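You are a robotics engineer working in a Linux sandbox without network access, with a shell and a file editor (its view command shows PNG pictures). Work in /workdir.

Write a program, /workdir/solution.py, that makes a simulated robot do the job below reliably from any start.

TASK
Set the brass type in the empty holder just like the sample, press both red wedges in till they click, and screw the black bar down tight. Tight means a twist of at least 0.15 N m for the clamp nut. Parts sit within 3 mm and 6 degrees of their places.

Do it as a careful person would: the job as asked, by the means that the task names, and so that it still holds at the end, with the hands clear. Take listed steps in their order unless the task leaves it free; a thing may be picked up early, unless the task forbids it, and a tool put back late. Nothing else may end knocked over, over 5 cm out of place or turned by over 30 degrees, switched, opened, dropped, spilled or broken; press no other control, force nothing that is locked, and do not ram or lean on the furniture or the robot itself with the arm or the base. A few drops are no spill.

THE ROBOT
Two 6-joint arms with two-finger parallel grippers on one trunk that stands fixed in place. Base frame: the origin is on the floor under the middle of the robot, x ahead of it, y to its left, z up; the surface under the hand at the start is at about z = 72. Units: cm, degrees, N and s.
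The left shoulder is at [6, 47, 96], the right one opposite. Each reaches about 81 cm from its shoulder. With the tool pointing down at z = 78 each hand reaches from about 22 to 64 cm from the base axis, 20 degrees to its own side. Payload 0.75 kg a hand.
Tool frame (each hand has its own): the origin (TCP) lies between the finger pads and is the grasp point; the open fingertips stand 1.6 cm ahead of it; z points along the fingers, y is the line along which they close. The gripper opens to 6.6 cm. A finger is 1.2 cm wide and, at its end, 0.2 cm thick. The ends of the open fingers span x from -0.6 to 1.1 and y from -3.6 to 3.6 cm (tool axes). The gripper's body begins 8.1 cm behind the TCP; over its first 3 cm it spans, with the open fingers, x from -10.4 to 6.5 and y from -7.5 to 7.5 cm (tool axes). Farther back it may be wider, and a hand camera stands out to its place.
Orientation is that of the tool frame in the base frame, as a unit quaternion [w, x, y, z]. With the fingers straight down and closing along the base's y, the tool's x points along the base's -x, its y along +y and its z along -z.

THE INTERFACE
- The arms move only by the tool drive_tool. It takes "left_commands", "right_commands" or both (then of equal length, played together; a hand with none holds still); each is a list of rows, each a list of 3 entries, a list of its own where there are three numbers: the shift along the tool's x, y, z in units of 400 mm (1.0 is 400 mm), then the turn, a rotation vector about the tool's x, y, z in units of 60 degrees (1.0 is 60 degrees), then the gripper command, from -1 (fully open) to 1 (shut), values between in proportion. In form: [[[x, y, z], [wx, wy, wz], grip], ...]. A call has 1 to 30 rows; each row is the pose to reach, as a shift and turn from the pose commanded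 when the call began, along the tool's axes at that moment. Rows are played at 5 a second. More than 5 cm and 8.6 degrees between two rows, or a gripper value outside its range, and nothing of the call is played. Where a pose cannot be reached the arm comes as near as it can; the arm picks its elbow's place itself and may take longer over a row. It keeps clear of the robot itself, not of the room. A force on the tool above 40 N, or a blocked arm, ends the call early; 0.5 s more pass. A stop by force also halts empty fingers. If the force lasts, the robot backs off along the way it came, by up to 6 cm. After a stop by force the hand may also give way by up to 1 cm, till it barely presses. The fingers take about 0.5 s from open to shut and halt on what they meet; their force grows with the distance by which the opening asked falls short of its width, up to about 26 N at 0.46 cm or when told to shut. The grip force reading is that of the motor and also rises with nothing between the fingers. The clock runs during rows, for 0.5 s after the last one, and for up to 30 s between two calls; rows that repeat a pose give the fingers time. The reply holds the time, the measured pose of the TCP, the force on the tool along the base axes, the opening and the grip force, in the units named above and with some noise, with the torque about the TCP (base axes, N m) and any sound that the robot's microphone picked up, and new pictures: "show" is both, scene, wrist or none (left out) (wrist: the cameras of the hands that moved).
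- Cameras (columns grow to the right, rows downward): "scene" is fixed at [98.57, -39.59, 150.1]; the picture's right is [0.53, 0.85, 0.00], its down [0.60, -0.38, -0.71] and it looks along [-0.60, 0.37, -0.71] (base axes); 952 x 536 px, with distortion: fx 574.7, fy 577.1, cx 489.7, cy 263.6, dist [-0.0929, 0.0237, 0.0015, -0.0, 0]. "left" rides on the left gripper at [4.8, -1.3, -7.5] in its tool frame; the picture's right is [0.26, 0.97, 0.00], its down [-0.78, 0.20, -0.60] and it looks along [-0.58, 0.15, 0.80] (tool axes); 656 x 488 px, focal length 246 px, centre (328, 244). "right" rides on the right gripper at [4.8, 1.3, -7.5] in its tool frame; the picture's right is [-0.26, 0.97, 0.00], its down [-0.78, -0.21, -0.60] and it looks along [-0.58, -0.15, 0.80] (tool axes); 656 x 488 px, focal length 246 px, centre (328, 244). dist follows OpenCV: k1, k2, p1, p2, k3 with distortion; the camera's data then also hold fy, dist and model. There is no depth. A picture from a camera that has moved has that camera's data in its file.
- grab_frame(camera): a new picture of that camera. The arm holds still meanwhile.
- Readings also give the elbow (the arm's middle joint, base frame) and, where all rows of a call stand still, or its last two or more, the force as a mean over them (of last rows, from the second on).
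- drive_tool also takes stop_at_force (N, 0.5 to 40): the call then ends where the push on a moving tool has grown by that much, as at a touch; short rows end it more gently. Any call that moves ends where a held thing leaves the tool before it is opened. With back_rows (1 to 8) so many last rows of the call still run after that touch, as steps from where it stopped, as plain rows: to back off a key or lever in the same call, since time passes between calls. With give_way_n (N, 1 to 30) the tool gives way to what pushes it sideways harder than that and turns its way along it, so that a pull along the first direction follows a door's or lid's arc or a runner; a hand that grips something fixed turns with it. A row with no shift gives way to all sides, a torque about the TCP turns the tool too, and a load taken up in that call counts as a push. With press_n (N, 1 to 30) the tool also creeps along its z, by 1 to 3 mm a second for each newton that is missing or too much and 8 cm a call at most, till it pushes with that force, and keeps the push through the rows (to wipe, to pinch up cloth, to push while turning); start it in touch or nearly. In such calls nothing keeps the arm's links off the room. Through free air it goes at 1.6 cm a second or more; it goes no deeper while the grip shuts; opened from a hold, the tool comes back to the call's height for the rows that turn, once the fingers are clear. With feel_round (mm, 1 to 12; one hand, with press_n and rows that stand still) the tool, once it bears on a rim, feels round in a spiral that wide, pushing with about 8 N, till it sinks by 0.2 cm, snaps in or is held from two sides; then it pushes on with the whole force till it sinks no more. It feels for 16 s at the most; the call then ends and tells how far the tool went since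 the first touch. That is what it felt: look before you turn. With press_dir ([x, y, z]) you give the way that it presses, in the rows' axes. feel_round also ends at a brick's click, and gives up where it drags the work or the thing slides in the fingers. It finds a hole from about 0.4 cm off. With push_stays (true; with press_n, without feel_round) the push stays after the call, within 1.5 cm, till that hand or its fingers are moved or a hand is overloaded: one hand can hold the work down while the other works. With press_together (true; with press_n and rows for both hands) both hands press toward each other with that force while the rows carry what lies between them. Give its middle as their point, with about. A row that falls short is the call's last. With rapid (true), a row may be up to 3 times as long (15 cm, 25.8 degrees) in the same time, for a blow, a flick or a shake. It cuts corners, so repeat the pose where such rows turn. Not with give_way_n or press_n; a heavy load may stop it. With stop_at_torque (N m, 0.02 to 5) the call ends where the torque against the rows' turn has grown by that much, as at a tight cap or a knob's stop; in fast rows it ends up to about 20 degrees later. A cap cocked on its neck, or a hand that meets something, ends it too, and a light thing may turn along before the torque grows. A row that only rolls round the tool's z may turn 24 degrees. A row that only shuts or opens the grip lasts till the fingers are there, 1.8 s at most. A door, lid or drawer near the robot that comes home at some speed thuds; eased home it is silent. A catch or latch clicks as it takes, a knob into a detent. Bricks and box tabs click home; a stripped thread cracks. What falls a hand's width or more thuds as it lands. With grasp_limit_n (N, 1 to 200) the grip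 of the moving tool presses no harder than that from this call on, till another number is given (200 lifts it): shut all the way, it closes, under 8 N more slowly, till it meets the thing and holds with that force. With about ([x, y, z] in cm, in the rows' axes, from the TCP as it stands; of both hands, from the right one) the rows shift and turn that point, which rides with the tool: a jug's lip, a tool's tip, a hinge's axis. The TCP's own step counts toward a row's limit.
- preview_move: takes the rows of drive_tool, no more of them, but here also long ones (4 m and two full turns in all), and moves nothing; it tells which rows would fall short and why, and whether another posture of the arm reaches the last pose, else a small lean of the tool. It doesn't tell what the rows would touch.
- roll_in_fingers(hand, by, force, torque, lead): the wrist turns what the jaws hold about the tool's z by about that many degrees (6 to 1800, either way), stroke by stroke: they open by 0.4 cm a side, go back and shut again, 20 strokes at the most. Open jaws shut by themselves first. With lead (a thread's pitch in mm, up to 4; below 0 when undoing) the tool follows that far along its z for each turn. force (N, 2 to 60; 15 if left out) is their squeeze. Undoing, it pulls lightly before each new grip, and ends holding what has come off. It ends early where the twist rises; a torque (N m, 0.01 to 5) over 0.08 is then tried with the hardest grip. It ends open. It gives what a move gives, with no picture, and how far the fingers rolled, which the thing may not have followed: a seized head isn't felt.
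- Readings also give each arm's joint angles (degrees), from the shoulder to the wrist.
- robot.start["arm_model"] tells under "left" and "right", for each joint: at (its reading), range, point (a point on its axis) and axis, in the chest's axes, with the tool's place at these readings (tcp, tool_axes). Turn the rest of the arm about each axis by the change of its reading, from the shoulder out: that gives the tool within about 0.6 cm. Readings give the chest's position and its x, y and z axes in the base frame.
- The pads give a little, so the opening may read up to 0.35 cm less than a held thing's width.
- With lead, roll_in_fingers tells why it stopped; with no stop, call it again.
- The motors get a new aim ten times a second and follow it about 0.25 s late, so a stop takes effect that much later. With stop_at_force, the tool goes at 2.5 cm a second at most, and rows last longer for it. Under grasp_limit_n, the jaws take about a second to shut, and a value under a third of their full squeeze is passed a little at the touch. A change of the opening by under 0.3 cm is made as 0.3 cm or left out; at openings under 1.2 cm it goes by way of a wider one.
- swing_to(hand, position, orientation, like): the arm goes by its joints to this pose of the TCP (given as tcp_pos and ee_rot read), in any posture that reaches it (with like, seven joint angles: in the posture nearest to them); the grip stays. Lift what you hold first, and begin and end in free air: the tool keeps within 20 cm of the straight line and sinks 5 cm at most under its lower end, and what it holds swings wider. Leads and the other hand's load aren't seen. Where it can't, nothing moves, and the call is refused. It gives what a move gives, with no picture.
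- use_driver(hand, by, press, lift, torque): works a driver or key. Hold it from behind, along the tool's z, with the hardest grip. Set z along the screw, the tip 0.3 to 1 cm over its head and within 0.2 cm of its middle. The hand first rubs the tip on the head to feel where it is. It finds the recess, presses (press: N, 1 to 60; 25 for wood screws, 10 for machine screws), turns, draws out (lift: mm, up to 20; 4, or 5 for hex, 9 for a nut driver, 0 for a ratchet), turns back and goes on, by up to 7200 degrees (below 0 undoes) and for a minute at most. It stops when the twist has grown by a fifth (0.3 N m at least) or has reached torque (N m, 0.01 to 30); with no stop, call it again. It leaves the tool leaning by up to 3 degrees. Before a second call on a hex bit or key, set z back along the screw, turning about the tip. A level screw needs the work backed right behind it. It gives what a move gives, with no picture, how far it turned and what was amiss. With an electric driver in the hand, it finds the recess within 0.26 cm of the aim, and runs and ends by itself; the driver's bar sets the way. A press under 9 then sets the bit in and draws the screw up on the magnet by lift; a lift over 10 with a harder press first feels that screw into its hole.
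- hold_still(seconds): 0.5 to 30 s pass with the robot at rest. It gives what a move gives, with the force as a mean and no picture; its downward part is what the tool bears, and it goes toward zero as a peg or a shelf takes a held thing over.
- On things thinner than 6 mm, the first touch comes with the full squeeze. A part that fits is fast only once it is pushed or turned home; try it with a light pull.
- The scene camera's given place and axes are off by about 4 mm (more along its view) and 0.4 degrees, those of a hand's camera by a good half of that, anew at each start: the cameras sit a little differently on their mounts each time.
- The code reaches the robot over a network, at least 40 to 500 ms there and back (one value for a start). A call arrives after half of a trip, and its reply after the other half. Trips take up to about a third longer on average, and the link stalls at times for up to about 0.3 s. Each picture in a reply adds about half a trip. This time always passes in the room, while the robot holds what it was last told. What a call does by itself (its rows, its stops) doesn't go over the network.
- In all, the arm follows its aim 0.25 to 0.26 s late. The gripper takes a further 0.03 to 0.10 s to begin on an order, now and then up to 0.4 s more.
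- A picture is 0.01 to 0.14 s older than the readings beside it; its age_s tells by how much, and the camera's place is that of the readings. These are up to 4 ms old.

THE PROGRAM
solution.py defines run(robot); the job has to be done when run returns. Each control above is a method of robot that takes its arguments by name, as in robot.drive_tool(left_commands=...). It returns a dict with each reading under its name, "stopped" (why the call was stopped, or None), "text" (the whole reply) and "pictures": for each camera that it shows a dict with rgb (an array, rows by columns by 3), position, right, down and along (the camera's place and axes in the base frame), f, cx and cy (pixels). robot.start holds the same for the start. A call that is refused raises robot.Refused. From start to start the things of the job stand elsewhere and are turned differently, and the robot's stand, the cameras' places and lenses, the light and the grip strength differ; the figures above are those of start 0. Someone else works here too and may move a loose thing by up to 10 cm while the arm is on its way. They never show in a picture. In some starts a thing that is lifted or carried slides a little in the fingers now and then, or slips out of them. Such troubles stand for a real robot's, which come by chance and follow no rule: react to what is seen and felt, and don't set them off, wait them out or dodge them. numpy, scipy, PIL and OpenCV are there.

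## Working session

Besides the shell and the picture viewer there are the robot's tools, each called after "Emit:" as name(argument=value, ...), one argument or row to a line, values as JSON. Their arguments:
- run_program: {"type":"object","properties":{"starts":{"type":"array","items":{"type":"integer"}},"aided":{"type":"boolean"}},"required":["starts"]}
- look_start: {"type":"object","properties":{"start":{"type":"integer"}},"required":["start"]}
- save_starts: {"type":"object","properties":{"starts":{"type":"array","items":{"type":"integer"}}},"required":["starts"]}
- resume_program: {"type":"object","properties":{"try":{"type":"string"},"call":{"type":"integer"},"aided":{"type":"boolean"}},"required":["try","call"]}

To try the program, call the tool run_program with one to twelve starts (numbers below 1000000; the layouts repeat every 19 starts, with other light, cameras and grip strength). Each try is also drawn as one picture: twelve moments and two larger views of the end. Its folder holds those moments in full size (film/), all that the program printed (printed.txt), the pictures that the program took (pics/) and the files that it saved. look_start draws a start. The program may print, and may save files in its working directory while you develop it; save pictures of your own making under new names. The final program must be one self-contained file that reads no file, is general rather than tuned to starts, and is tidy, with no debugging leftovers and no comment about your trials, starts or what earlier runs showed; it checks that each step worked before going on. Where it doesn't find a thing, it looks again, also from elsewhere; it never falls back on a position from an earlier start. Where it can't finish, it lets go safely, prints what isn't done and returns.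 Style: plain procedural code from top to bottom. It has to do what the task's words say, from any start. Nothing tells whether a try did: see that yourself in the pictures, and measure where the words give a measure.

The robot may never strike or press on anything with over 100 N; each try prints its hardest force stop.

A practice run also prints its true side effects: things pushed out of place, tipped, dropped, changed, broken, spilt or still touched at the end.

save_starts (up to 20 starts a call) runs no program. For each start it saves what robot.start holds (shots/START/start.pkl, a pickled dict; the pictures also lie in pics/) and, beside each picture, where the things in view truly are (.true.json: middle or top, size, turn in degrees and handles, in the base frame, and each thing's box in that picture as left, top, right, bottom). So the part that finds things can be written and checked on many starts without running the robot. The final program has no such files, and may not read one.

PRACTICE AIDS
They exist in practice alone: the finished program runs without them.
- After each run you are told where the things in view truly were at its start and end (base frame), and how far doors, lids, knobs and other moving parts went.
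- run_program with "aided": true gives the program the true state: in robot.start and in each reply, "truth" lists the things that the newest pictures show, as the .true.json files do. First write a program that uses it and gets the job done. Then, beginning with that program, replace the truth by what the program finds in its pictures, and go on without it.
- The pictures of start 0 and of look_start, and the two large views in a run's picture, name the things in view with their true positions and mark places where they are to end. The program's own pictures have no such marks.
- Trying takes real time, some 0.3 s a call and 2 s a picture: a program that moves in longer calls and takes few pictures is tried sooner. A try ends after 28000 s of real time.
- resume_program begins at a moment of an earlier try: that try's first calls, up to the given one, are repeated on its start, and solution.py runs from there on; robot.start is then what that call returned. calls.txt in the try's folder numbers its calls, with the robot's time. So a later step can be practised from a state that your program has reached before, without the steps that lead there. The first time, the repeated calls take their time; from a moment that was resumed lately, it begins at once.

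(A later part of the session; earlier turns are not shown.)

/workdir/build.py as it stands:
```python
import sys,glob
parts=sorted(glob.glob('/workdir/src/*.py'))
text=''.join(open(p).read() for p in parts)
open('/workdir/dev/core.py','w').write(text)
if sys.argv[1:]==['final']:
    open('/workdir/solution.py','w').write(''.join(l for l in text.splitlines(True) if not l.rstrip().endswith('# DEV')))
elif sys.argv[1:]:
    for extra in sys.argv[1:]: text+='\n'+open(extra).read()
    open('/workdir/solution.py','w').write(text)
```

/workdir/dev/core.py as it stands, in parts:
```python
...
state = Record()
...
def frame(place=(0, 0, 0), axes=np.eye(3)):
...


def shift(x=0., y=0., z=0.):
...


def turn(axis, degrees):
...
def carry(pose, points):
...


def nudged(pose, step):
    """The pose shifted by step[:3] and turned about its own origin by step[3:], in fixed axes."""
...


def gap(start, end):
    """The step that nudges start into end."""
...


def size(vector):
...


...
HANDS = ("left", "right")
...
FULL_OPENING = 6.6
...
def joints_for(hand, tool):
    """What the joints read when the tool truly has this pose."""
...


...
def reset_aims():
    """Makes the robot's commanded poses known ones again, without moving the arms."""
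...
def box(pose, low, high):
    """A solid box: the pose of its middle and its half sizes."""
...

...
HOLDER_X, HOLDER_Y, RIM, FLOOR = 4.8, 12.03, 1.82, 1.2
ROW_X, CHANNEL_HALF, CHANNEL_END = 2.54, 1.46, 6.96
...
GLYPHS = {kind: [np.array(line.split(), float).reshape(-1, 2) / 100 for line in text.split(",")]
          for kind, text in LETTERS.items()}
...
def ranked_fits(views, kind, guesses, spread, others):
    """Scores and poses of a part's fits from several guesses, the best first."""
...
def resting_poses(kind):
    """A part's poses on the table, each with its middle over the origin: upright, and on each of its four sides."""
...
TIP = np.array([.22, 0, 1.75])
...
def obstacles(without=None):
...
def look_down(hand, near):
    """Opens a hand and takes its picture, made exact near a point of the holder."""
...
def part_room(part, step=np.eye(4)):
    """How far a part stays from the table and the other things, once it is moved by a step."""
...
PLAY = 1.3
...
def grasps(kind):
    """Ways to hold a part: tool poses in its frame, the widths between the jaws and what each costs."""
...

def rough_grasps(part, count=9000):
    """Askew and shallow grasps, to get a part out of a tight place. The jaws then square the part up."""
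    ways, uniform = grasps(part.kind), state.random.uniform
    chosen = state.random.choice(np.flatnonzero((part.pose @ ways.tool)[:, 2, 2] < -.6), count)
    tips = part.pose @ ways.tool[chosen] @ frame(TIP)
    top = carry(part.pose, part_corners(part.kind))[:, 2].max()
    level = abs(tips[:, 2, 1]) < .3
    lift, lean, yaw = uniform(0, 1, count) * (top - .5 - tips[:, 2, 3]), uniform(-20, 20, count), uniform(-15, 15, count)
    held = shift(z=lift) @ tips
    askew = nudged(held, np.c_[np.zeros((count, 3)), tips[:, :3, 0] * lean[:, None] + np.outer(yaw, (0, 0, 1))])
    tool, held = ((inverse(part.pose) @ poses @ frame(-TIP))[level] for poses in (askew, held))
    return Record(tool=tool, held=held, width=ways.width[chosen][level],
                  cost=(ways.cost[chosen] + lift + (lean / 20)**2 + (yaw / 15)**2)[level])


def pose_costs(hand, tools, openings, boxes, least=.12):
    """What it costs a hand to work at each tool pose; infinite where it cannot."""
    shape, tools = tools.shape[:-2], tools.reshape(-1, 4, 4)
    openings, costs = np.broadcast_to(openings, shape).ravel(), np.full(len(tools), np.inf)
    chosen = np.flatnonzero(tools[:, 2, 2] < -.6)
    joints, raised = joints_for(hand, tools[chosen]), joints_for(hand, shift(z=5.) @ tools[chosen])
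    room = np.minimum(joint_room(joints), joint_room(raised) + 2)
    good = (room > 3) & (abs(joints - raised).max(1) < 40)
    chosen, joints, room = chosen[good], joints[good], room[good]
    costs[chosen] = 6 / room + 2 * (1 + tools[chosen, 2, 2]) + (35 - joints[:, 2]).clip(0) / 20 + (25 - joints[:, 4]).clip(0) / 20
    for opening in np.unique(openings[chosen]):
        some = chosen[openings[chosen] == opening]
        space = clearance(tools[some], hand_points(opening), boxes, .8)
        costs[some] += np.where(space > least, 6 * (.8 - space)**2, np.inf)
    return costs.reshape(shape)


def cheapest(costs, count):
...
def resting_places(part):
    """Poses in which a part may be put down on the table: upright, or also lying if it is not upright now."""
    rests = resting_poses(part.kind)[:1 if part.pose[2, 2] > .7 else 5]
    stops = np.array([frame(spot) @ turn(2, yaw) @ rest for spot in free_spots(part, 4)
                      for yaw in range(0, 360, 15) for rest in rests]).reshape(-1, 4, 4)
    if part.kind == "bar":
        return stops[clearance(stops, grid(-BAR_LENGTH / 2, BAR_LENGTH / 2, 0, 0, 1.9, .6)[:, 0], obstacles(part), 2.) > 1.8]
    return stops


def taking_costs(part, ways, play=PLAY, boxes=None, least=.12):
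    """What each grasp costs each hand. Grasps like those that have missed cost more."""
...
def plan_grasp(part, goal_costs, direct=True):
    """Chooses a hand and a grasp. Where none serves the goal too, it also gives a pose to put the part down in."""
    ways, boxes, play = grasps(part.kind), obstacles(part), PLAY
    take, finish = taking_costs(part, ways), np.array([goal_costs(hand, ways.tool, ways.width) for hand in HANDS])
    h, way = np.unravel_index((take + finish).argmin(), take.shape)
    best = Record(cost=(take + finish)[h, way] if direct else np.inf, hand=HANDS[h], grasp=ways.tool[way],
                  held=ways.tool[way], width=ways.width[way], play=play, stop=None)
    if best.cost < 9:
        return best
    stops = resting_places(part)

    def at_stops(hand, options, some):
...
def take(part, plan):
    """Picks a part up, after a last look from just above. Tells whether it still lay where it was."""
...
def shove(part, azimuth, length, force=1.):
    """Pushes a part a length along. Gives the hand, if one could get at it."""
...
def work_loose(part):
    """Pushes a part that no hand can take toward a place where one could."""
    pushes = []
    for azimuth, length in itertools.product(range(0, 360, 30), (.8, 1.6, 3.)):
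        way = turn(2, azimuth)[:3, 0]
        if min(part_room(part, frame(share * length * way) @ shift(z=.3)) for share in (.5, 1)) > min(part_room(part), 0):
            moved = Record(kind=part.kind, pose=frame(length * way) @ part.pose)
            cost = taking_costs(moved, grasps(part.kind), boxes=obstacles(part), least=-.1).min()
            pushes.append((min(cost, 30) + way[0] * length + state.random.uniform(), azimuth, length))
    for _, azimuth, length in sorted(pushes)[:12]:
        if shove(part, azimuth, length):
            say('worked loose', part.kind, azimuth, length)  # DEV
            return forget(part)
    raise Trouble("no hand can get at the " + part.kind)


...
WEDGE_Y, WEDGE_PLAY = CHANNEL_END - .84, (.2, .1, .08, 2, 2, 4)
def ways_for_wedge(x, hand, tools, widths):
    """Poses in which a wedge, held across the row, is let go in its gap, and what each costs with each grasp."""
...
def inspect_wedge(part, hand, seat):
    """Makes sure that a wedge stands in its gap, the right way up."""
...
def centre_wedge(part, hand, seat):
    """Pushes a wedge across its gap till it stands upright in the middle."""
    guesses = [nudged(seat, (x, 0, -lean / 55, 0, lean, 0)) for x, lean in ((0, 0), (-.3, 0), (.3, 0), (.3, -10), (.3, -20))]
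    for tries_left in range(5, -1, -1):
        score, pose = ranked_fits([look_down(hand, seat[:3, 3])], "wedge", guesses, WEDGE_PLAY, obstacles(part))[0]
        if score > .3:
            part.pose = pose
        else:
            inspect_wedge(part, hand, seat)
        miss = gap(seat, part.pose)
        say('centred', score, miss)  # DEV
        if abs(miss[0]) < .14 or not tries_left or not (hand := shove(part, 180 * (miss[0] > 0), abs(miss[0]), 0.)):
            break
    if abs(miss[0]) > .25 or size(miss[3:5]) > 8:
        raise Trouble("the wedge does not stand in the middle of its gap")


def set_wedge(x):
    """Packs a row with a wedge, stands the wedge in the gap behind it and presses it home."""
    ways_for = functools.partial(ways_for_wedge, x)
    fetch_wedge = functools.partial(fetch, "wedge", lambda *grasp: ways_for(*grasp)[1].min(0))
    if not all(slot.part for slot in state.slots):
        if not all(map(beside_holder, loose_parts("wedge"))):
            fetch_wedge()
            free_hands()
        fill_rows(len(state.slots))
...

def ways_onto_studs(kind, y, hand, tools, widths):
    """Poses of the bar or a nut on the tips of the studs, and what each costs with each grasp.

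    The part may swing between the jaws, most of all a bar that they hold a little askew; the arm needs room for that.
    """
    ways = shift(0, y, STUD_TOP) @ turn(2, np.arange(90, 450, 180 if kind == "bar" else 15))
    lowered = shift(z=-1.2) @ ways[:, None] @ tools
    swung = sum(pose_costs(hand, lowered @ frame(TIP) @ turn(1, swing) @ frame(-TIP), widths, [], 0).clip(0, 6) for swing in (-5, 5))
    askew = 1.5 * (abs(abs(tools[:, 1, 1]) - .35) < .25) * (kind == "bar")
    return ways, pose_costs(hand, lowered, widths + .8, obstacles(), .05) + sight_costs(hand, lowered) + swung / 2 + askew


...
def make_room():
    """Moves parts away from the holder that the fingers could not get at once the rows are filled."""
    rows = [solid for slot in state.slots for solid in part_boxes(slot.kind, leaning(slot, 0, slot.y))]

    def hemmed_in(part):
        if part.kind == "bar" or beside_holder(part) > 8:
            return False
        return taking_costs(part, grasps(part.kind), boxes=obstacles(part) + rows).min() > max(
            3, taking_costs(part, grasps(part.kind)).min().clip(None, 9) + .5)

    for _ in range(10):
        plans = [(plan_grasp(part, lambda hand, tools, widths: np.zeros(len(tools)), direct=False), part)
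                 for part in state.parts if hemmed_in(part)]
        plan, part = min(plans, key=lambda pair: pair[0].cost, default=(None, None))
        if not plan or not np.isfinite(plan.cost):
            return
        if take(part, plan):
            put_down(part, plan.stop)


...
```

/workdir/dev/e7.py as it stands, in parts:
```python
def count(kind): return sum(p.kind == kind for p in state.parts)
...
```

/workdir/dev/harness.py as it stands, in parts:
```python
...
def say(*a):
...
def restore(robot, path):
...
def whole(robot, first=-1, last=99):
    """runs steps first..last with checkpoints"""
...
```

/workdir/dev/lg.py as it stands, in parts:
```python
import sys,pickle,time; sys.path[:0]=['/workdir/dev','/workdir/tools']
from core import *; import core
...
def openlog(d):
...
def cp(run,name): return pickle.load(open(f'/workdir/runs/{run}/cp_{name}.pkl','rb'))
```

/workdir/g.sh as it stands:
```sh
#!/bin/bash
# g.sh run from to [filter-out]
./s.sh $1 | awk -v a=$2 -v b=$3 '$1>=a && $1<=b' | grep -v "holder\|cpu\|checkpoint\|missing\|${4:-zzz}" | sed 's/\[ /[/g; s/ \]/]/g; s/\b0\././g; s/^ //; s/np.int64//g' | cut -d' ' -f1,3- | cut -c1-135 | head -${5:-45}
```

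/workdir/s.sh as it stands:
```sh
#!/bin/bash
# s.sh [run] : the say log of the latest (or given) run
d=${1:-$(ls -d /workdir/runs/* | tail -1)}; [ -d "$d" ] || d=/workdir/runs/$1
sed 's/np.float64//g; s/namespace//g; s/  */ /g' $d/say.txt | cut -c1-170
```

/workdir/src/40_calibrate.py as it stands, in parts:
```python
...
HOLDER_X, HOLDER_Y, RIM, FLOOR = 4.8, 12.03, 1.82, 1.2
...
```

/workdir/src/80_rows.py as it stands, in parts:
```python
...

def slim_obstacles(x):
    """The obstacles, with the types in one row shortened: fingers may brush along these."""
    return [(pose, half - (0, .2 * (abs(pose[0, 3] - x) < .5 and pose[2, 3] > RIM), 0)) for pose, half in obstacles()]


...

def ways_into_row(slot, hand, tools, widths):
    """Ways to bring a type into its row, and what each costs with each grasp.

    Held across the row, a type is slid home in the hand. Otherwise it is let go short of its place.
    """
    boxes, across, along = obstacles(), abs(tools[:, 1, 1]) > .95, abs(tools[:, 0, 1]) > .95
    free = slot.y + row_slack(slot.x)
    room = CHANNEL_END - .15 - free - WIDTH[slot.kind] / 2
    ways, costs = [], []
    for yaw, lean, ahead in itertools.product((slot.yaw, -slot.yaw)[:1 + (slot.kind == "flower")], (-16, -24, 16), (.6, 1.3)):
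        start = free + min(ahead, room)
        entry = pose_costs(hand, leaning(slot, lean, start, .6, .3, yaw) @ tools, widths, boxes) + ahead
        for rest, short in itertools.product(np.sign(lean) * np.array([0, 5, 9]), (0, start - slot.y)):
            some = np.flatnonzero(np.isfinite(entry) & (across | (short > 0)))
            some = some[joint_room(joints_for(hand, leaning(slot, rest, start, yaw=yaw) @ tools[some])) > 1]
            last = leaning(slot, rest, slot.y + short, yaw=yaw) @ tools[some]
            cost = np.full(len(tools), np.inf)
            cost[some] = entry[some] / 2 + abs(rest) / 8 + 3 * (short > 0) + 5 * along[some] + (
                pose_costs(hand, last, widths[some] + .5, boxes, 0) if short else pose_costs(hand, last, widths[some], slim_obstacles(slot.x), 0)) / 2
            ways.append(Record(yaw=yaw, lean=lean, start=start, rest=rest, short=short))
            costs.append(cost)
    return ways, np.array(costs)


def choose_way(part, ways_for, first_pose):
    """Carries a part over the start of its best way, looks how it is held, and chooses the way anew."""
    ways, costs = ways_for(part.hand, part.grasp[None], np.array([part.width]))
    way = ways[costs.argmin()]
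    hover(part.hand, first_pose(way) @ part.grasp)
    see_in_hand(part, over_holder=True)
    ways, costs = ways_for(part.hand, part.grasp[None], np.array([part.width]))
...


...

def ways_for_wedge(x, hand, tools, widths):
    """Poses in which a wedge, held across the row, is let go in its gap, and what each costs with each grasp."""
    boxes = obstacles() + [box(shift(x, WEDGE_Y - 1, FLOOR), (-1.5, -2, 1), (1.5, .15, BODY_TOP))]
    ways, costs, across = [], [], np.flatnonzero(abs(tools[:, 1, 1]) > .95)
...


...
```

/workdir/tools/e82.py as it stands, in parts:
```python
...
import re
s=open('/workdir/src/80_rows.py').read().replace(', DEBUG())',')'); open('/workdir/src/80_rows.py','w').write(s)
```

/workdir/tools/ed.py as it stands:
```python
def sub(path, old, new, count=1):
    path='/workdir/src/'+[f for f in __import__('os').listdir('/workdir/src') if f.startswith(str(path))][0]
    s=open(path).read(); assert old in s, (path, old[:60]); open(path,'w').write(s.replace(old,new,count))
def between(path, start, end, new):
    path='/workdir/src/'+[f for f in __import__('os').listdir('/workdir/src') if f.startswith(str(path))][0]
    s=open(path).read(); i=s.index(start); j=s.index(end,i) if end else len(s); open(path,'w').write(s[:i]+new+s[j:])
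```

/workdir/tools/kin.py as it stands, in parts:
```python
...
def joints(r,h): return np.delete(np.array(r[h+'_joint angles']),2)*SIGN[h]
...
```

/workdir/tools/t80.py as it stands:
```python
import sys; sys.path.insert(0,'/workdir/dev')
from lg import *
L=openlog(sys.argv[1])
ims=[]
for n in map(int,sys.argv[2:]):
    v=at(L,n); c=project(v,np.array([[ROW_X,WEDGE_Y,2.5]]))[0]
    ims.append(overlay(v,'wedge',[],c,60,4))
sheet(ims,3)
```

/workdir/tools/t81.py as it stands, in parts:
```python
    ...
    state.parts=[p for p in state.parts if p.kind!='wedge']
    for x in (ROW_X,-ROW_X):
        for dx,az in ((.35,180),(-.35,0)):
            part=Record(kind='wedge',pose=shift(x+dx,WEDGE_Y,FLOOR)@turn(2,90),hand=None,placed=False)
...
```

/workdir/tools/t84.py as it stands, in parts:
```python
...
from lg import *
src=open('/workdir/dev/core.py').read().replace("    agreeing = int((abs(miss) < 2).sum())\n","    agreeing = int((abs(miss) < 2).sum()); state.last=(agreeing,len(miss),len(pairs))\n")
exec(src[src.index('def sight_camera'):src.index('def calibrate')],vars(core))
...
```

View /workdir/v/m.png

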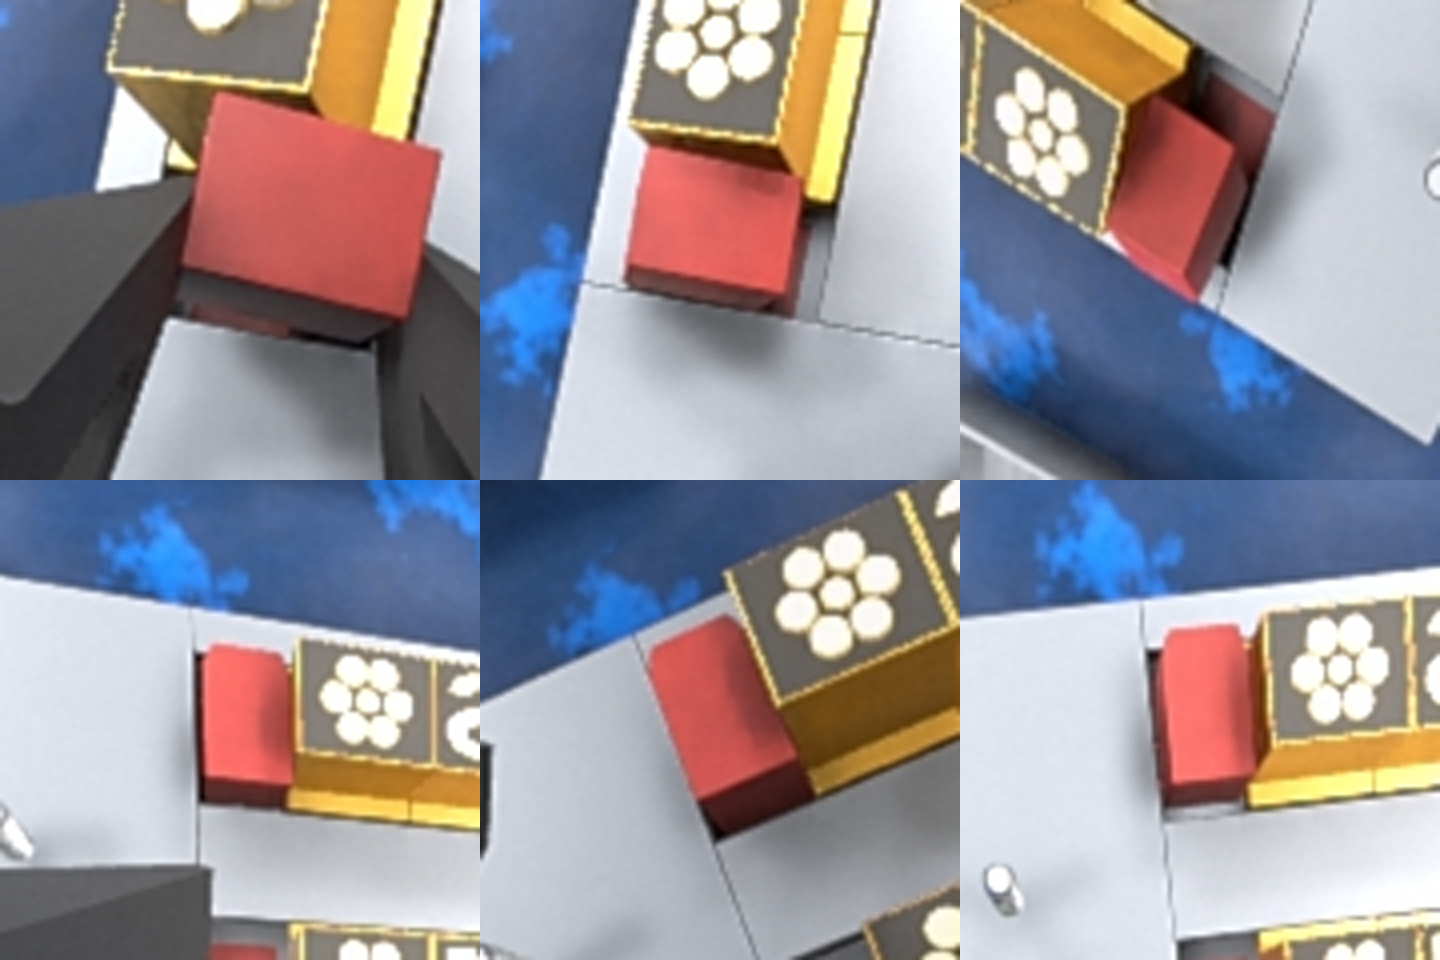

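```bash
cd /workdir/tools; cat > e85.py <<'EOF'
from ed import *
sub(70, "good = (room > 3) & (abs(joints - raised).max(1) < 40)", "good = (room > .8) & (abs(joints - raised).max(1) < 40)")
sub(70, """    costs[chosen] = 6 / room + 2 * (1 + tools[chosen, 2, 2]) + (35 - joints[:, 2]).clip(0) / 20 + (25 - joints[:, 4]).clip(0) / 20
""", """    costs[chosen] = 6 / room + 10 * (3 - room).clip(0) + 2 * (1 + tools[chosen, 2, 2])
    costs[chosen] += ((35 - joints[:, 2]).clip(0) + (25 - joints[:, 4]).clip(0)) / 20
""")
sub(70, "for share in (.5, 1)) > min(part_room(part), 0):", "for share in (.5, 1)) > np.clip(part_room(part), -.15, 0):")
between(80, "    for tries_left in range(5, -1, -1):\n        score, pose = ranked_fits([look_down", "def set_wedge", '''    for force in (0, 0, .4, .8, None):
        score, pose = ranked_fits([look_down(hand, seat[:3, 3])], "wedge", guesses, WEDGE_PLAY, obstacles(part))[0]
        if score > .3:
            part.pose = pose
        else:
            inspect_wedge(part, hand, seat)
        miss = part.pose[0, 3] - seat[0, 3]
        say('centred', score, gap(seat, part.pose))  # DEV
        hand = abs(miss) > .16 and force is not None and shove(part, 180 * (miss > 0), abs(miss), force)
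        if not hand:
            return


''')
EOF
python e85.py; cd ..; python build.py; grep -n "HIGHEST_AIM\|def joint_room" -A1 src/20*; sed -i 's/((.35,180),(-.35,0))/((.35,180),)/; s/for x in (ROW_X,-ROW_X)/for x in (ROW_X,)/' tools/t81.py; python tools/t81.py 043_start41 050_start1016 050_start1010 050_start1006 050_start1001 2>&1 | grep -v options
```

```text
10:HIGHEST_AIM = np.array([175, 66.6, 175, 175, 125, 174])
11-PLATE_FRONT, PLATE_TOP, WRIST_RADIUS = 12.4, -9.5, 3.
--
84:def joint_room(q):
85-    """Degrees left to the nearest joint limit, or to the robot's own plate; negative where out of reach.
--
112:    for aim in np.minimum(aims, HIGHEST_AIM):
113-        step = gap(*arm_chain([last, aim])[2])
043_start41 2.54 180
050_start1016 2.54 180
050_start1010 2.54 180
050_start1006 2.54 180
    finger left 20.76 tilt 45.0 [ -38.35   66.08   49.17  -14.86   17.91 -148.38]
     tip [2.23 0.35 1.4 ] z [ 0.5  -0.5  -0.71] y [-0.81 -0.55 -0.18] 0.04885149002075195
050_start1001 2.54 180
```

```bash
cd /workdir; cat > tools/t85.py <<'EOF'
import sys; sys.path.insert(0,'/workdir/dev')
from lg import *
core.say=lambda *a: None
src=open('/workdir/dev/core.py').read()
if len(sys.argv)>2: exec(src[src.index('def rough_grasps'):src.index('def pose_costs')].replace('uniform(-20, 20','uniform(-35, 35'),vars(core))
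L=openlog(sys.argv[1]); state.missed=[]
state.parts=[p for p in state.parts if p.kind in GLYPHS]
seat=shift(ROW_X,WEDGE_Y,FLOOR)@turn(2,90)
for step in ((.35,0,0,0,0,0),(.19,-.28,.19,-5.7,-10.4,-1.8),(.4,.1,.3,2,-18,3),(-.35,0,0,0,0,0),(0,0,0,0,0,0)):
    part=Record(kind='wedge',pose=nudged(seat,step),hand=None,placed=False,up=np.array([0,0,1.]));state.parts.append(part)
    ways=rough_grasps(part); take=taking_costs(part,ways,.9,least=-.05)
    h,i=np.unravel_index(take.argmin(),take.shape); t=part.pose@ways.tool[i]
    print(step,np.isfinite(take).sum(1),take.min().round(1),'tip',carry(t,TIP)-seat[:3,3],'z',t[:3,2],'y',t[:3,1],joints_for(HANDS[h],t)[1].round(1), 'plain',taking_costs(part,grasps('wedge')).min().round(1))
    state.parts.pop()
EOF
python tools/t85.py 050_start1016; python tools/t85.py 050_start1016 w;  python tools/t85.py 050_start1010 w; sed -n 84,94p src/20*
```

```text
(0.35, 0, 0, 0, 0, 0) [26  0] 5.1 tip [0.35 0.25 1.75] z [ 0.4  -0.63 -0.66] y [-0.91 -0.35 -0.21] 65.2 plain inf
(0.19, -0.28, 0.19, -5.7, -10.4, -1.8) [103   2] 3.4 tip [-0.1  -0.12  2.23] z [ 0.37 -0.67 -0.65] y [-0.92 -0.16 -0.36] 65.0 plain inf
(0.4, 0.1, 0.3, 2, -18, 3) [0 0] inf tip [-0.24  0.03  1.84] z [-0.58  0.07 -0.81] y [ 0.15 -0.97 -0.19] nan plain inf
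(-0.35, 0, 0, 0, 0, 0) [36  0] 3.6 tip [-0.35 -0.    1.82] z [ 0.38 -0.63 -0.68] y [-0.91 -0.38 -0.15] 64.7 plain inf
(0, 0, 0, 0, 0, 0) [30  0] 5.0 tip [0.   0.25 1.8 ] z [ 0.44 -0.61 -0.66] y [0.89 0.4  0.22] 63.7 plain inf
(0.35, 0, 0, 0, 0, 0) [26  0] 5.1 tip [0.35 0.25 1.75] z [ 0.4  -0.63 -0.66] y [-0.91 -0.35 -0.21] 65.2 plain inf
(0.19, -0.28, 0.19, -5.7, -10.4, -1.8) [103   2] 3.4 tip [-0.1  -0.12  2.23] z [ 0.37 -0.67 -0.65] y [-0.92 -0.16 -0.36] 65.0 plain inf
(0.4, 0.1, 0.3, 2, -18, 3) [0 0] inf tip [-0.24  0.03  1.84] z [-0.58  0.07 -0.81] y [ 0.15 -0.97 -0.19] nan plain inf
(-0.35, 0, 0, 0, 0, 0) [36  0] 3.6 tip [-0.35 -0.    1.82] z [ 0.38 -0.63 -0.68] y [-0.91 -0.38 -0.15] 64.7 plain inf
(0, 0, 0, 0, 0, 0) [30  0] 5.0 tip [0.   0.25 1.8 ] z [ 0.44 -0.61 -0.66] y [0.89 0.4  0.22] 63.7 plain inf
(0.35, 0, 0, 0, 0, 0) [17  0] 6.4 tip [0.35 0.25 1.33] z [ 0.43 -0.61 -0.66] y [0.89 0.41 0.2 ] 65.9 plain inf
(0.19, -0.28, 0.19, -5.7, -10.4, -1.8) [96  6] 3.9 tip [-0.1  -0.12  2.08] z [ 0.41 -0.63 -0.66] y [-0.91 -0.26 -0.32] 64.9 plain inf
(0.4, 0.1, 0.3, 2, -18, 3) [0 0] inf tip [0.09 0.06 1.97] z [-0.33 -0.05 -0.94] y [-0.05  1.   -0.03] nan plain inf
(-0.35, 0, 0, 0, 0, 0) [24  0] 3.9 tip [-0.35 -0.    1.83] z [ 0.37 -0.64 -0.68] y [-0.92 -0.35 -0.17] 65.7 plain inf
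(0, 0, 0, 0, 0, 0) [11  0] 5.5 tip [ 0.   -0.    1.77] z [ 0.41 -0.63 -0.66] y [-0.91 -0.37 -0.21] 65.4 plain inf
def joint_room(q):
    """Degrees left to the nearest joint limit, or to the robot's own plate; negative where out of reach.

    A degree of the shoulder and a cm to the plate count thrice.
    """
    _, pivots, tool = arm_chain(q)
    points = GRIPPER_BACK @ np.swapaxes(tool[..., :3, :3], -1, -2) + tool[..., None, :3, 3]
    x, _, z = np.moveaxis(np.concatenate([points, pivots[..., 3:4, :] - WRIST_RADIUS], -2), -1, 0)
    plate = 3 * np.maximum(x - PLATE_FRONT, z - PLATE_TOP).min(-1)
    return np.nan_to_num(np.minimum((np.minimum(q - JOINT_LOW, JOINT_HIGH - q) * [1, 3, 1, 1, 1, 1]).min(-1), plate), nan=-99)
```

```bash
cd /workdir; cat > tools/t86.py <<'EOF'
import sys; sys.path.insert(0,'/workdir/dev')
from lg import *
core.say=lambda *a: None
L=openlog(sys.argv[1]); vars(state).update(cp(sys.argv[1],'s13')); state.missed=[]
state.parts=[p for p in state.parts if p.kind!='wedge']
for s in state.slots: s.part.pose[1,3]=s.y
seat=shift(ROW_X,WEDGE_Y,FLOOR)@turn(2,90)
goal=lambda *g: ways_for_wedge(ROW_X,*g)[1].min(0)
for step in ((.35,0,0,0,0,0),(.19,-.28,.19,-5.7,-10.4,-1.8),(.4,.1,.3,2,-18,3),(1.2,-.16,.47,0,-30,3),(1.3,-.1,1.05,0,-90,0)):
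    part=Record(kind='wedge',pose=nudged(seat,step),hand=None,placed=False,up=np.array([0,0,1.]));state.parts.append(part)
    ways=rough_grasps(part); take=taking_costs(part,ways,.9,least=-.05)
    p=plan_grasp(part,goal)
    print(step,np.isfinite(take).sum(1),take.min().round(1),'plan',round(p.cost,1),p.hand,p.width,(part.pose@p.grasp)[:3,2],(part.pose@p.grasp)[:3,1],carry(part.pose@p.grasp,TIP)-seat[:3,3])
    state.parts.pop()
EOF
python tools/t86.py 050_start1016; python tools/t86.py 050_start1010
```

```text
(0.35, 0, 0, 0, 0, 0) [25  0] 5.1 plan 24.3 left 2.1 [ 0.39 -0.63 -0.67] [-0.91 -0.36 -0.19] [0.35 0.25 1.64]
(0.19, -0.28, 0.19, -5.7, -10.4, -1.8) [123   2] 3.5 plan inf left 2.1 [ 0.18 -0.1  -0.98] [-0.98  0.02 -0.18] [-0.04 -0.15  1.46]
(0.4, 0.1, 0.3, 2, -18, 3) [0 0] inf plan inf left 2.1 [ 0.31  0.04 -0.95] [-0.95 -0.05 -0.31] [-0.    0.04  1.54]
(1.2, -0.16, 0.47, 0, -30, 3) [0 0] inf plan inf left 2.1 [ 0.5   0.01 -0.87] [-0.86 -0.05 -0.5 ] [ 0.55 -0.18  1.6 ]
(1.3, -0.1, 1.05, 0, -90, 0) [12  0] 5.7 plan 27.0 left 2.4 [ 0.43 -0.62 -0.66] [-0.89 -0.4  -0.2 ] [0.1  0.15 1.46]
(0.35, 0, 0, 0, 0, 0) [10  0] 5.8 plan 27.6 left 2.1 [ 0.44 -0.61 -0.66] [-0.88 -0.42 -0.19] [ 0.35 -0.    1.67]
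(0.19, -0.28, 0.19, -5.7, -10.4, -1.8) [93  4] 3.8 plan inf left 2.1 [ 0.18 -0.1  -0.98] [-0.98  0.02 -0.18] [-0.04 -0.15  1.46]
(0.4, 0.1, 0.3, 2, -18, 3) [0 0] inf plan inf left 2.1 [ 0.31  0.04 -0.95] [-0.95 -0.05 -0.31] [-0.    0.04  1.54]
(1.2, -0.16, 0.47, 0, -30, 3) [0 0] inf plan inf left 2.1 [ 0.5   0.01 -0.87] [-0.86 -0.05 -0.5 ] [ 0.55 -0.18  1.6 ]
(1.3, -0.1, 1.05, 0, -90, 0) [8 0] 6.3 plan 27.2 left 2.4 [ 0.46 -0.61 -0.65] [-0.88 -0.41 -0.23] [0.1  0.15 1.58]
```

```bash
cd /workdir/tools; cat > e86.py <<'EOF'
from ed import *
sub(70, "level = abs(tips[:, 2, 1]) < .3", "level = abs(tips[:, 2, 1]) < .55")
sub(70, '''    """Poses in which a part may be put down on the table: upright, or also lying if it is not upright now."""
    rests = resting_poses(part.kind)[:1 if part.pose[2, 2] > .7 else 5]
''', '''    """Poses in which a part may be put down on the table. Of upright parts, only a wedge may be laid on its side."""
    rests = resting_poses(part.kind)[:1 if part.pose[2, 2] > .7 and part.kind != "wedge" else 5]
''')
EOF
python e86.py; cd ..; python build.py; python tools/t86.py 050_start1016; python tools/t86.py 050_start1010
```

```text
(0.35, 0, 0, 0, 0, 0) [25  0] 5.1 plan 24.3 left 2.1 [ 0.39 -0.63 -0.67] [-0.91 -0.36 -0.19] [0.35 0.25 1.64]
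(0.19, -0.28, 0.19, -5.7, -10.4, -1.8) [123   2] 3.5 plan inf left 2.1 [ 0.18 -0.1  -0.98] [-0.98  0.02 -0.18] [-0.04 -0.15  1.46]
(0.4, 0.1, 0.3, 2, -18, 3) [310  44] 2.6 plan inf left 2.1 [ 0.31  0.04 -0.95] [-0.95 -0.05 -0.31] [-0.    0.04  1.54]
(1.2, -0.16, 0.47, 0, -30, 3) [279   4] 3.1 plan inf left 2.1 [ 0.5   0.01 -0.87] [-0.86 -0.05 -0.5 ] [ 0.55 -0.18  1.6 ]
(1.3, -0.1, 1.05, 0, -90, 0) [12  0] 5.7 plan 27.0 left 2.4 [ 0.43 -0.62 -0.66] [-0.89 -0.4  -0.2 ] [0.1  0.15 1.46]
(0.35, 0, 0, 0, 0, 0) [10  0] 5.8 plan 27.6 left 2.1 [ 0.44 -0.61 -0.66] [-0.88 -0.42 -0.19] [ 0.35 -0.    1.67]
(0.19, -0.28, 0.19, -5.7, -10.4, -1.8) [93  4] 3.8 plan inf left 2.1 [ 0.18 -0.1  -0.98] [-0.98  0.02 -0.18] [-0.04 -0.15  1.46]
(0.4, 0.1, 0.3, 2, -18, 3) [249  70] 2.8 plan inf left 2.1 [ 0.31  0.04 -0.95] [-0.95 -0.05 -0.31] [-0.    0.04  1.54]
(1.2, -0.16, 0.47, 0, -30, 3) [224   8] 3.2 plan inf left 2.1 [ 0.5   0.01 -0.87] [-0.86 -0.05 -0.5 ] [ 0.55 -0.18  1.6 ]
(1.3, -0.1, 1.05, 0, -90, 0) [8 0] 6.3 plan 27.2 left 2.4 [ 0.46 -0.61 -0.65] [-0.88 -0.41 -0.23] [0.1  0.15 1.58]
```

```bash
cd /workdir; cat > tools/t87.py <<'EOF'
exec(open('/workdir/tools/t86.py').read().split('for step in')[0])
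part=Record(kind='wedge',pose=nudged(seat,(.4,.1,.3,2,-18,3)),hand=None,placed=False,up=np.array([0,0,1.]));state.parts.append(part)
ways=rough_grasps(part); take=taking_costs(part,ways,.9,least=-.05); stops=resting_places(part); print(len(stops))
some=cheapest(take[0],30); print(take[0][some]); print(ways.held[some][:5,:3,2], (ways.held[some]@frame(TIP))[:5,:3,3])
c=pose_costs('left',stops[:,None]@ways.held[some],ways.width[some]+PLAY,obstacles(part)); print(np.isfinite(c).sum(), c.min())
print(gap(part.pose,nudged(seat,(.4,.1,.3,2,-18,3))))
w=grasps('wedge'); fin=goal('left',w.tool,w.width); print(np.isfinite(fin).sum(), fin.min())
EOF
python tools/t87.py 050_start1016
```

```text
480
[2.74 2.74 2.75 2.8  2.8  2.86 2.87 2.92 2.95 3.   3.09 3.12 3.12 3.16 3.17 3.2  3.23 3.23 3.29 3.3  3.32 3.32 3.34 3.35 3.37 3.43 3.48 3.51 3.51 3.52]
[[-0.71 -0.   -0.71]
 [-0.61 -0.   -0.79]
 [-0.71 -0.   -0.71]
 [-0.71 -0.   -0.71]
 [-0.5  -0.   -0.87]] [[ 0.01 -0.08  1.84]
 [ 0.02 -0.19  1.88]
 [ 0.27 -0.24  2.04]
 [ 0.01 -0.17  2.14]
 [ 0.27 -0.27  2.11]]
1450 0.272823961257576
[0. 0. 0. 0. 0. 0.]
0 inf
```

```bash
cd /workdir/tools; cat > e87.py <<'EOF'
from ed import *
sub(70, "take, finish = taking_costs(part, ways), np.array([goal_costs(hand, ways.tool, ways.width) for hand in HANDS])",
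        "take, finish = taking_costs(part, ways), np.array([goal_costs(hand, ways.tool, ways.width, boxes) for hand in HANDS])")
sub(80, '''def slim_obstacles(x):
    """The obstacles, with the types in one row shortened: fingers may brush along these."""
    return [(pose, half - (0, .2 * (abs(pose[0, 3] - x) < .5 and pose[2, 3] > RIM), 0)) for pose, half in obstacles()]
''', '''def slimmed(boxes, x):
    """Obstacles, with the types in one row made thinner: fingers may brush along these."""
    return [(pose, half - (0, .2 * (abs(pose[0, 3] - x) < .5 and pose[2, 3] > RIM), 0)) for pose, half in boxes]
''')
sub(80, "def ways_into_row(slot, hand, tools, widths):", "def ways_into_row(slot, hand, tools, widths, boxes):")
sub(80, "    boxes, across, along = obstacles(), abs(tools[:, 1, 1]) > .95, abs(tools[:, 0, 1]) > .95", "    across, along = abs(tools[:, 1, 1]) > .95, abs(tools[:, 0, 1]) > .95")
sub(80, """            cost = np.full(len(tools), np.inf)
            cost[some] = entry[some] / 2 + abs(rest) / 8 + 3 * (short > 0) + 5 * along[some] + (
                pose_costs(hand, last, widths[some] + .5, boxes, 0) if short else pose_costs(hand, last, widths[some], slim_obstacles(slot.x), 0)) / 2
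""", """            leaving = pose_costs(hand, last, widths[some] + .5 * (short > 0), boxes if short else slimmed(boxes, slot.x), 0)
            cost = np.full(len(tools), np.inf)
            cost[some] = (entry[some] + leaving) / 2 + abs(rest) / 8 + 3 * (short > 0) + 5 * along[some]
""")
s=open('/workdir/src/80_rows.py').read()
assert s.count("ways_for(part.hand, part.grasp[None], np.array([part.width]))")==2
open('/workdir/src/80_rows.py','w').write(s.replace("ways_for(part.hand, part.grasp[None], np.array([part.width]))","ways_for(part.hand, part.grasp[None], np.array([part.width]), obstacles())"))
sub(80, "def ways_for_wedge(x, hand, tools, widths):", "def ways_for_wedge(x, hand, tools, widths, boxes):")
sub(80, "    boxes = obstacles() + [box(shift(x, WEDGE_Y - 1", "    boxes = boxes + [box(shift(x, WEDGE_Y - 1")
sub(90, "def ways_onto_studs(kind, y, hand, tools, widths):", "def ways_onto_studs(kind, y, hand, tools, widths, boxes):")
sub(90, "pose_costs(hand, lowered, widths + .8, obstacles(), .05)", "pose_costs(hand, lowered, widths + .8, boxes, .05)")
sub(95, "lambda hand, tools, widths: np.zeros(len(tools))", "lambda hand, tools, widths, boxes: np.zeros(len(tools))")
EOF
python e87.py; cd ..; python build.py; python tools/t86.py 050_start1016
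cat > dev/e16.py <<'EOF'
def main(robot):
    restore(robot, '/workdir/runs/050_start1016/cp_s13.pkl')
    import pickle
    part = min((p for p in state.parts if p.kind == 'wedge'), key=lambda p: size(p.pose[:2, 3] - (-11.45, 23.96)), default=None)
    if part: state.parts.remove(part)
    for s in state.slots: s.part.pose[1, 3] = s.y
    seat = shift(ROW_X, WEDGE_Y, FLOOR) @ turn(2, 90)
    state.parts.append(Record(kind='wedge', pose=nudged(seat, (.19, -.28, .19, -5.7, -10.4, -1.8)), hand=None, placed=False, up=np.zeros(3), worth=1.))
    state.asked = dict.fromkeys(HANDS, FULL_OPENING); reset_aims()
    whole(robot, 13, 13)
EOF
python build.py dev/harness.py dev/e16.py; python - <<'EOF'
import sys; sys.path.insert(0,'/workdir/dev')
from lg import *
print([(p.kind,p.pose[:2,3]) for p in cp('050_start1016','s13')['parts'] if not p.placed])
EOF
```

```text
(0.35, 0, 0, 0, 0, 0) [25  0] 5.1 plan 21.9 left 2.1 [ 0.39 -0.63 -0.67] [-0.91 -0.36 -0.19] [0.35 0.25 1.64]
(0.19, -0.28, 0.19, -5.7, -10.4, -1.8) [123   2] 3.5 plan 19.3 left 2.1 [ 0.43 -0.54 -0.72] [-0.9  -0.21 -0.38] [-0.1  -0.12  1.97]
(0.4, 0.1, 0.3, 2, -18, 3) [310  44] 2.6 plan 18.3 left 2.1 [ 0.38 -0.58 -0.72] [-0.91 -0.08 -0.41] [-0.09  0.03  2.22]
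(1.2, -0.16, 0.47, 0, -30, 3) [279   4] 3.1 plan 10.2 left 2.1 [ 0.43 -0.6  -0.68] [-0.86 -0.05 -0.5 ] [ 0.4  -0.18  1.86]
(1.3, -0.1, 1.05, 0, -90, 0) [12  0] 5.7 plan 25.3 left 2.4 [ 0.43 -0.62 -0.66] [-0.89 -0.4  -0.2 ] [0.1  0.15 1.46]
[('nut', array([ -1.91, -13.58])), ('bar', array([ -7.13, -28.79])), ('nut', array([-12.3 ,   8.17])), ('wedge', array([-1.16, 27.14])), ('wedge', array([-11.45,  23.96]))]
```

Emit:
resume_program(
  try="050_start1016",
  call=371,
)

```text
start 1016: the program ran to its end; ended at 839 s after 0 calls; force stops 0; side effects: none; picture: runs/051_start1016/film.png
truly, at the start (base frame, cm): letter k type middle [53.8, 27.9, 73.6], turned 17.0 degrees; letter e type middle [58.9, 27.9, 73.6], turned 177.0 degrees; letter e type middle [46.2, 6.9, 73.6], turned -73.0 degrees; letter p type middle [50.3, 34.9, 73.6], turned -93.0 degrees; letter s type middle [48.1, 27.8, 73.6], turned -148.0 degrees; flower type middle [61.0, 33.2, 73.6], turned 101.0 degrees; letter w type middle [56.0, 9.8, 73.6], turned -31.0 degrees; letter a type middle [60.6, 22.8, 73.6], turned 87.0 degrees; letter r type middle [50.0, -8.7, 73.6], turned -177.0 degrees; letter m type middle [50.8, 2.6, 73.6], turned -172.0 degrees; flower type middle [64.1, 27.3, 73.6], turned -83.0 degrees; clamp bar middle [50.4, -34.8, 73.2], turned -84.0 degrees; red wedge middle [47.2, 17.6, 72.8], turned 161.0 degrees; clamp nut middle [45.2, 2.2, 72.7], turned -143.0 degrees; red wedge middle [55.3, 21.8, 72.8], turned -32.0 degrees; clamp nut middle [55.6, -19.5, 72.7], turned -153.0 degrees
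truly, at the end (base frame, cm): letter k type middle [60.0, -11.9, 74.8], turned -90.0 degrees; letter e type middle [60.0, -8.1, 74.9], turned -90.0 degrees; letter e type middle [60.1, -9.9, 74.9], turned -90.0 degrees; letter p type middle [60.0, -6.3, 74.8], turned -90.0 degrees; letter s type middle [60.1, -4.3, 74.8], turned -90.0 degrees; flower type middle [55.0, -2.1, 74.8], turned 90.0 degrees; letter w type middle [54.9, -11.6, 74.8], turned -90.0 degrees; letter a type middle [54.9, -9.1, 74.9], turned -90.0 degrees; letter r type middle [54.9, -6.8, 74.8], turned -90.0 degrees; letter m type middle [55.0, -4.5, 74.8], turned -90.0 degrees; flower type middle [60.1, -2.1, 74.8], turned -90.0 degrees; clamp bar middle [50.4, -34.8, 73.2], turned -84.0 degrees; red wedge middle [60.2, 0.1, 74.7], turned 92.0 degrees; clamp nut middle [45.2, 2.2, 72.7], turned -143.0 degrees; red wedge middle [55.3, 21.8, 72.8], turned -32.0 degrees; clamp nut middle [55.6, -19.5, 72.7], turned -153.0 degrees
Traceback (most recent call last):
  File "solution.py", line 2284, in run
    try: main(Spy(robot))
         ~~~~^^^^^^^^^^^^
  File "solution.py", line 2313, in main
    if part: state.parts.remove(part)
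             ~~~~~~~~~~~~~~~~~~^^^^^^
ValueError: The truth value of an array with more than one element is ambiguous. Use a.any() or a.all()
```

```bash
cd /workdir; ./g.sh 051_start1016 0 700 'holder|missing|shove options|^[0-9]* press (3|7|11|15|21|24|26) ' 50
```

```text
sed: can't read /workdir/runs/051_start1016/say.txt: No such file or directory
```

```bash
cd /workdir; sed -i 's/    if part: state.parts.remove(part)/    state.parts = [p for p in state.parts if p is not part]/' dev/e16.py; python build.py dev/harness.py dev/e16.py
```

```text
(no output)
```

Emit:
resume_program(
  try="050_start1016",
  call=371,
)

```text
start 1016: the program ran to its end; ended at 1309 s after 231 calls; force stops 0; side effects: none; picture: runs/052_start1016/film.png
truly, at the start (base frame, cm): letter k type middle [53.8, 27.9, 73.6], turned 17.0 degrees; letter e type middle [58.9, 27.9, 73.6], turned 177.0 degrees; letter e type middle [46.2, 6.9, 73.6], turned -73.0 degrees; letter p type middle [50.3, 34.9, 73.6], turned -93.0 degrees; letter s type middle [48.1, 27.8, 73.6], turned -148.0 degrees; flower type middle [61.0, 33.2, 73.6], turned 101.0 degrees; letter w type middle [56.0, 9.8, 73.6], turned -31.0 degrees; letter a type middle [60.6, 22.8, 73.6], turned 87.0 degrees; letter r type middle [50.0, -8.7, 73.6], turned -177.0 degrees; letter m type middle [50.8, 2.6, 73.6], turned -172.0 degrees; flower type middle [64.1, 27.3, 73.6], turned -83.0 degrees; clamp bar middle [50.4, -34.8, 73.2], turned -84.0 degrees; red wedge middle [47.2, 17.6, 72.8], turned 161.0 degrees; clamp nut middle [45.2, 2.2, 72.7], turned -143.0 degrees; red wedge middle [55.3, 21.8, 72.8], turned -32.0 degrees; clamp nut middle [55.6, -19.5, 72.7], turned -153.0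 degrees
truly, at the end (base frame, cm): letter k type middle [60.0, -11.9, 74.8], turned -90.0 degrees; letter e type middle [60.0, -8.1, 74.8], turned -90.0 degrees; letter e type middle [60.1, -9.9, 74.9], turned -90.0 degrees; letter p type middle [60.0, -6.3, 74.8], turned -90.0 degrees; letter s type middle [60.1, -4.3, 74.8], turned -90.0 degrees; flower type middle [55.0, -2.1, 74.8], turned 90.0 degrees; letter w type middle [54.9, -11.6, 74.8], turned -90.0 degrees; letter a type middle [54.9, -9.1, 74.9], turned -90.0 degrees; letter r type middle [54.9, -6.8, 74.8], turned -90.0 degrees; letter m type middle [55.0, -4.5, 74.8], turned -90.0 degrees; flower type middle [60.1, -2.1, 74.8], turned -90.0 degrees; clamp bar middle [50.4, -34.8, 73.2], turned -84.0 degrees; red wedge middle [60.0, 0.1, 74.4], turned 89.0 degrees; clamp nut middle [45.2, 2.2, 72.7], turned -143.0 degrees; red wedge middle [55.3, 21.8, 72.8], turned -32.0 degrees; clamp nut middle [55.6, -19.5, 72.7], turned -153.0 degrees
clock 1308.6
```

```bash
cd /workdir; ./g.sh 052_start1016 0 700 'holder|missing|shove options|^[0-9]* press (3|7|11|15|21|24|26) ' 50
```

```text
2 STEP 13 pressing a wedge in
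2 plan wedge left 19.15 [2.73 5.84 1.39 -12.59 -3.67 87.85] tilt 42.62 w 2.1 [-13. 20. . . . 60.]
9 settled 3 [-.04 .04 -.16 -.12]
14 in hand wedge .69 2.01 [-.1 -.02 -.1 -.01 -.08 -.]
33 plan wedge left 7.37 [-12.94 20. . . . 60.] tilt 37.5 w 2.1 False
36 settled 0 [.08 .01 .06 -.39]
40 in hand wedge .84 2.01 [-.08 .01 .05 .05 .03 -.05]
40 way 10 [2.33 6.12 1.83 -18.82 -18.82 88.56] 6.08
42 packed [-.2 -.36 1.13 .01 .17 -.33]
44 in hand wedge .72 2.01 [.02 .04 -.01 .04 .02 -.1]
49 settled 3 [-.09 -.2 .11 .08]
50 pushed [-.1 -.2 .12]
51 lowered [-.11 -.21 .13] [-.41 -. .91]
56 settled 3 [-.09 -.12 .27 -.45]
57 pushed [-.12 -.19 .13]
58 lowered [-.13 -.2 .14] [-.41 -. .91]
63 settled 3 [-.11 -.13 .26 -.33]
64 pushed [-.08 -.18 .04]
65 lowered [-.12 -.18 .06] [-.41 -. .91]
70 settled 3 [-.05 -.16 .17 -.19]
71 pushed [-.08 -.17 .08]
72 lowered [-.1 -.18 .08] [-.41 -. .91]
73 let go [-.13 -.17 .07]
76 centred .55 [.3 -.07 -.03 .03 .69 .25]
76 shove options 155
81 rows in doubt
81 finger left 4.47 tilt 52.5 [-43.38 62.84 57.99 54.99 13.91 55.99]
86 settled 1 [-.03 -.09 .23 -.13]
87 press 3 [-.15 .13 -.22] [. .] 62.73 
88 press 7 [-.14 .16 -.24] [.74 -.66] 62.77 
89 press 11 [-.14 .16 -.25] [1.42 -1.44] 62.77 
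90 press 15 [-.14 .17 -.26] [2.13 -2.27] 62.76 
91 press 18 [-.18 .18 -.26] [2.83 -3.14] 62.67 
92 press 21 [-.17 .19 -.25] [3.7 -4.04] 62.64 
93 press 24 [-.17 .19 -.25] [4.53 -4.98] 62.66 
94 press 26 [-.18 .18 -.25] [5. -5.] 62.63 
95 press 28 [-.18 .19 -.26] [5. -5.] 62.68 
99 inspected wedge .46 [.3 -.02 -.04] .45 [-.1 .3 1.1 -18.4 -9.8 3.9]
102 inspected wedge .51 [.37 -.08 -.14] .49 [.3 -.1 -.2 1. 1.9 -.5]
105 inspected wedge .67 [.34 -.06 -.07] .68 [.3 -.1 -.1 .8 -.2 -.3]
107 inspected wedge .0 [. . .] .0 [. . . . . .]
109 inspected wedge .71 [.45 -.07 -.07] .84 [.5 -.1 -.2 -1.5 -3.7 -1.2]
109 centred .0 [.45 -.07 -.07 .51 -2.85 -1.5]
109 shove options 120
111 rows in doubt
111 finger left 4.77 tilt 52.5 [-42.96 62.74 57.89 53.63 13.71 -122.28]
117 settled 1 [.05 .02 .2 .03]
118 press 3 [-.03 .11 -.05] [. .] 62.62 
119 press 7 [-.03 .1 -.07] [.15 -.53] 62.64 
120 press 11 [-.09 .13 -.08] [.32 -1.03] 62.55 
```

```bash
cd /workdir; ./g.sh 052_start1016 126 700 'holder|missing|shove options|settled| press (3|7|11|15|21|24|26) ' 50; python tools/t80.py 052_start1016 44 74 99
```

```text
126 press 28 [-.16 .14 -.09] [3.19 -5.] 62.42 
130 inspected wedge .73 [.3 -.09 -.06] .75 [.4 -.1 -.1 -.7 -.4 -.3]
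130 TROUBLE the wedge did not click
133 plan wedge left 22.69 [2.84 6.03 1.14 -.57 .38 89.77] tilt 49.21 w 2.1 [-13. 20. . . . 75.]
138 settled 2 [.05 -.08 .19 .13]
142 TROUBLE stopped in row 5 (left hand): the held thing left the tool; the commanded pose is now the measured one
157 stray wedge [3.05 6.3 3.] .56 [2.54 6.16 1.21 .27 -.29 90.47] -.01
157 plan wedge left 21.75 [2.54 6.16 1.21 .27 -.29 90.47] tilt 48.31 w 2.1 [-13. 20. . . . 75.]
164 settled 3 [.03 -. -.13 -.03]
168 in hand wedge .56 2.01 [-.12 -.1 .13 -.02 .06 .06]
187 plan wedge left 7.42 [-12.96 19.97 . . -. 75.] tilt 37.5 w 2.1 False
191 settled 1 [.01 -.02 .07 .01]
195 in hand wedge .83 2.01 [-.05 . .05 .02 -.03 .01]
195 way 10 [2.33 6.12 1.83 -18.82 -18.82 88.56] 6.28
197 packed [-.1 -.38 1.42 -.02 .25 -.11]
199 in hand wedge .72 2.01 [.02 .02 -.01 .04 -.04 -.07]
204 settled 3 [-.11 -.12 .22 -.43]
205 pushed [-.07 -.16 .11]
206 lowered [-.09 -.17 .12] [-.4 -. .92]
207 let go [-.01 -.05 .06]
210 centred .64 [.03 -.08 .02 .42 -.08 -.51]
215 rows in doubt
215 finger left 3.9 tilt 45.0 [-39.17 63.37 52.13 -11.92 20.61 133.88]
220 settled 1 [.05 -.07 .22 -.06]
221 press 3 [.01 .18 -.15] [. .] 63.24 
222 press 7 [-.1 .09 -.18] [-.05 -.89] 63.25 
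223 press 11 [-.14 .11 -.22] [.47 -1.34] 63.21 
224 press 15 [-.1 .23 -.3] [1.15 -1.87] 63.17 snap
```

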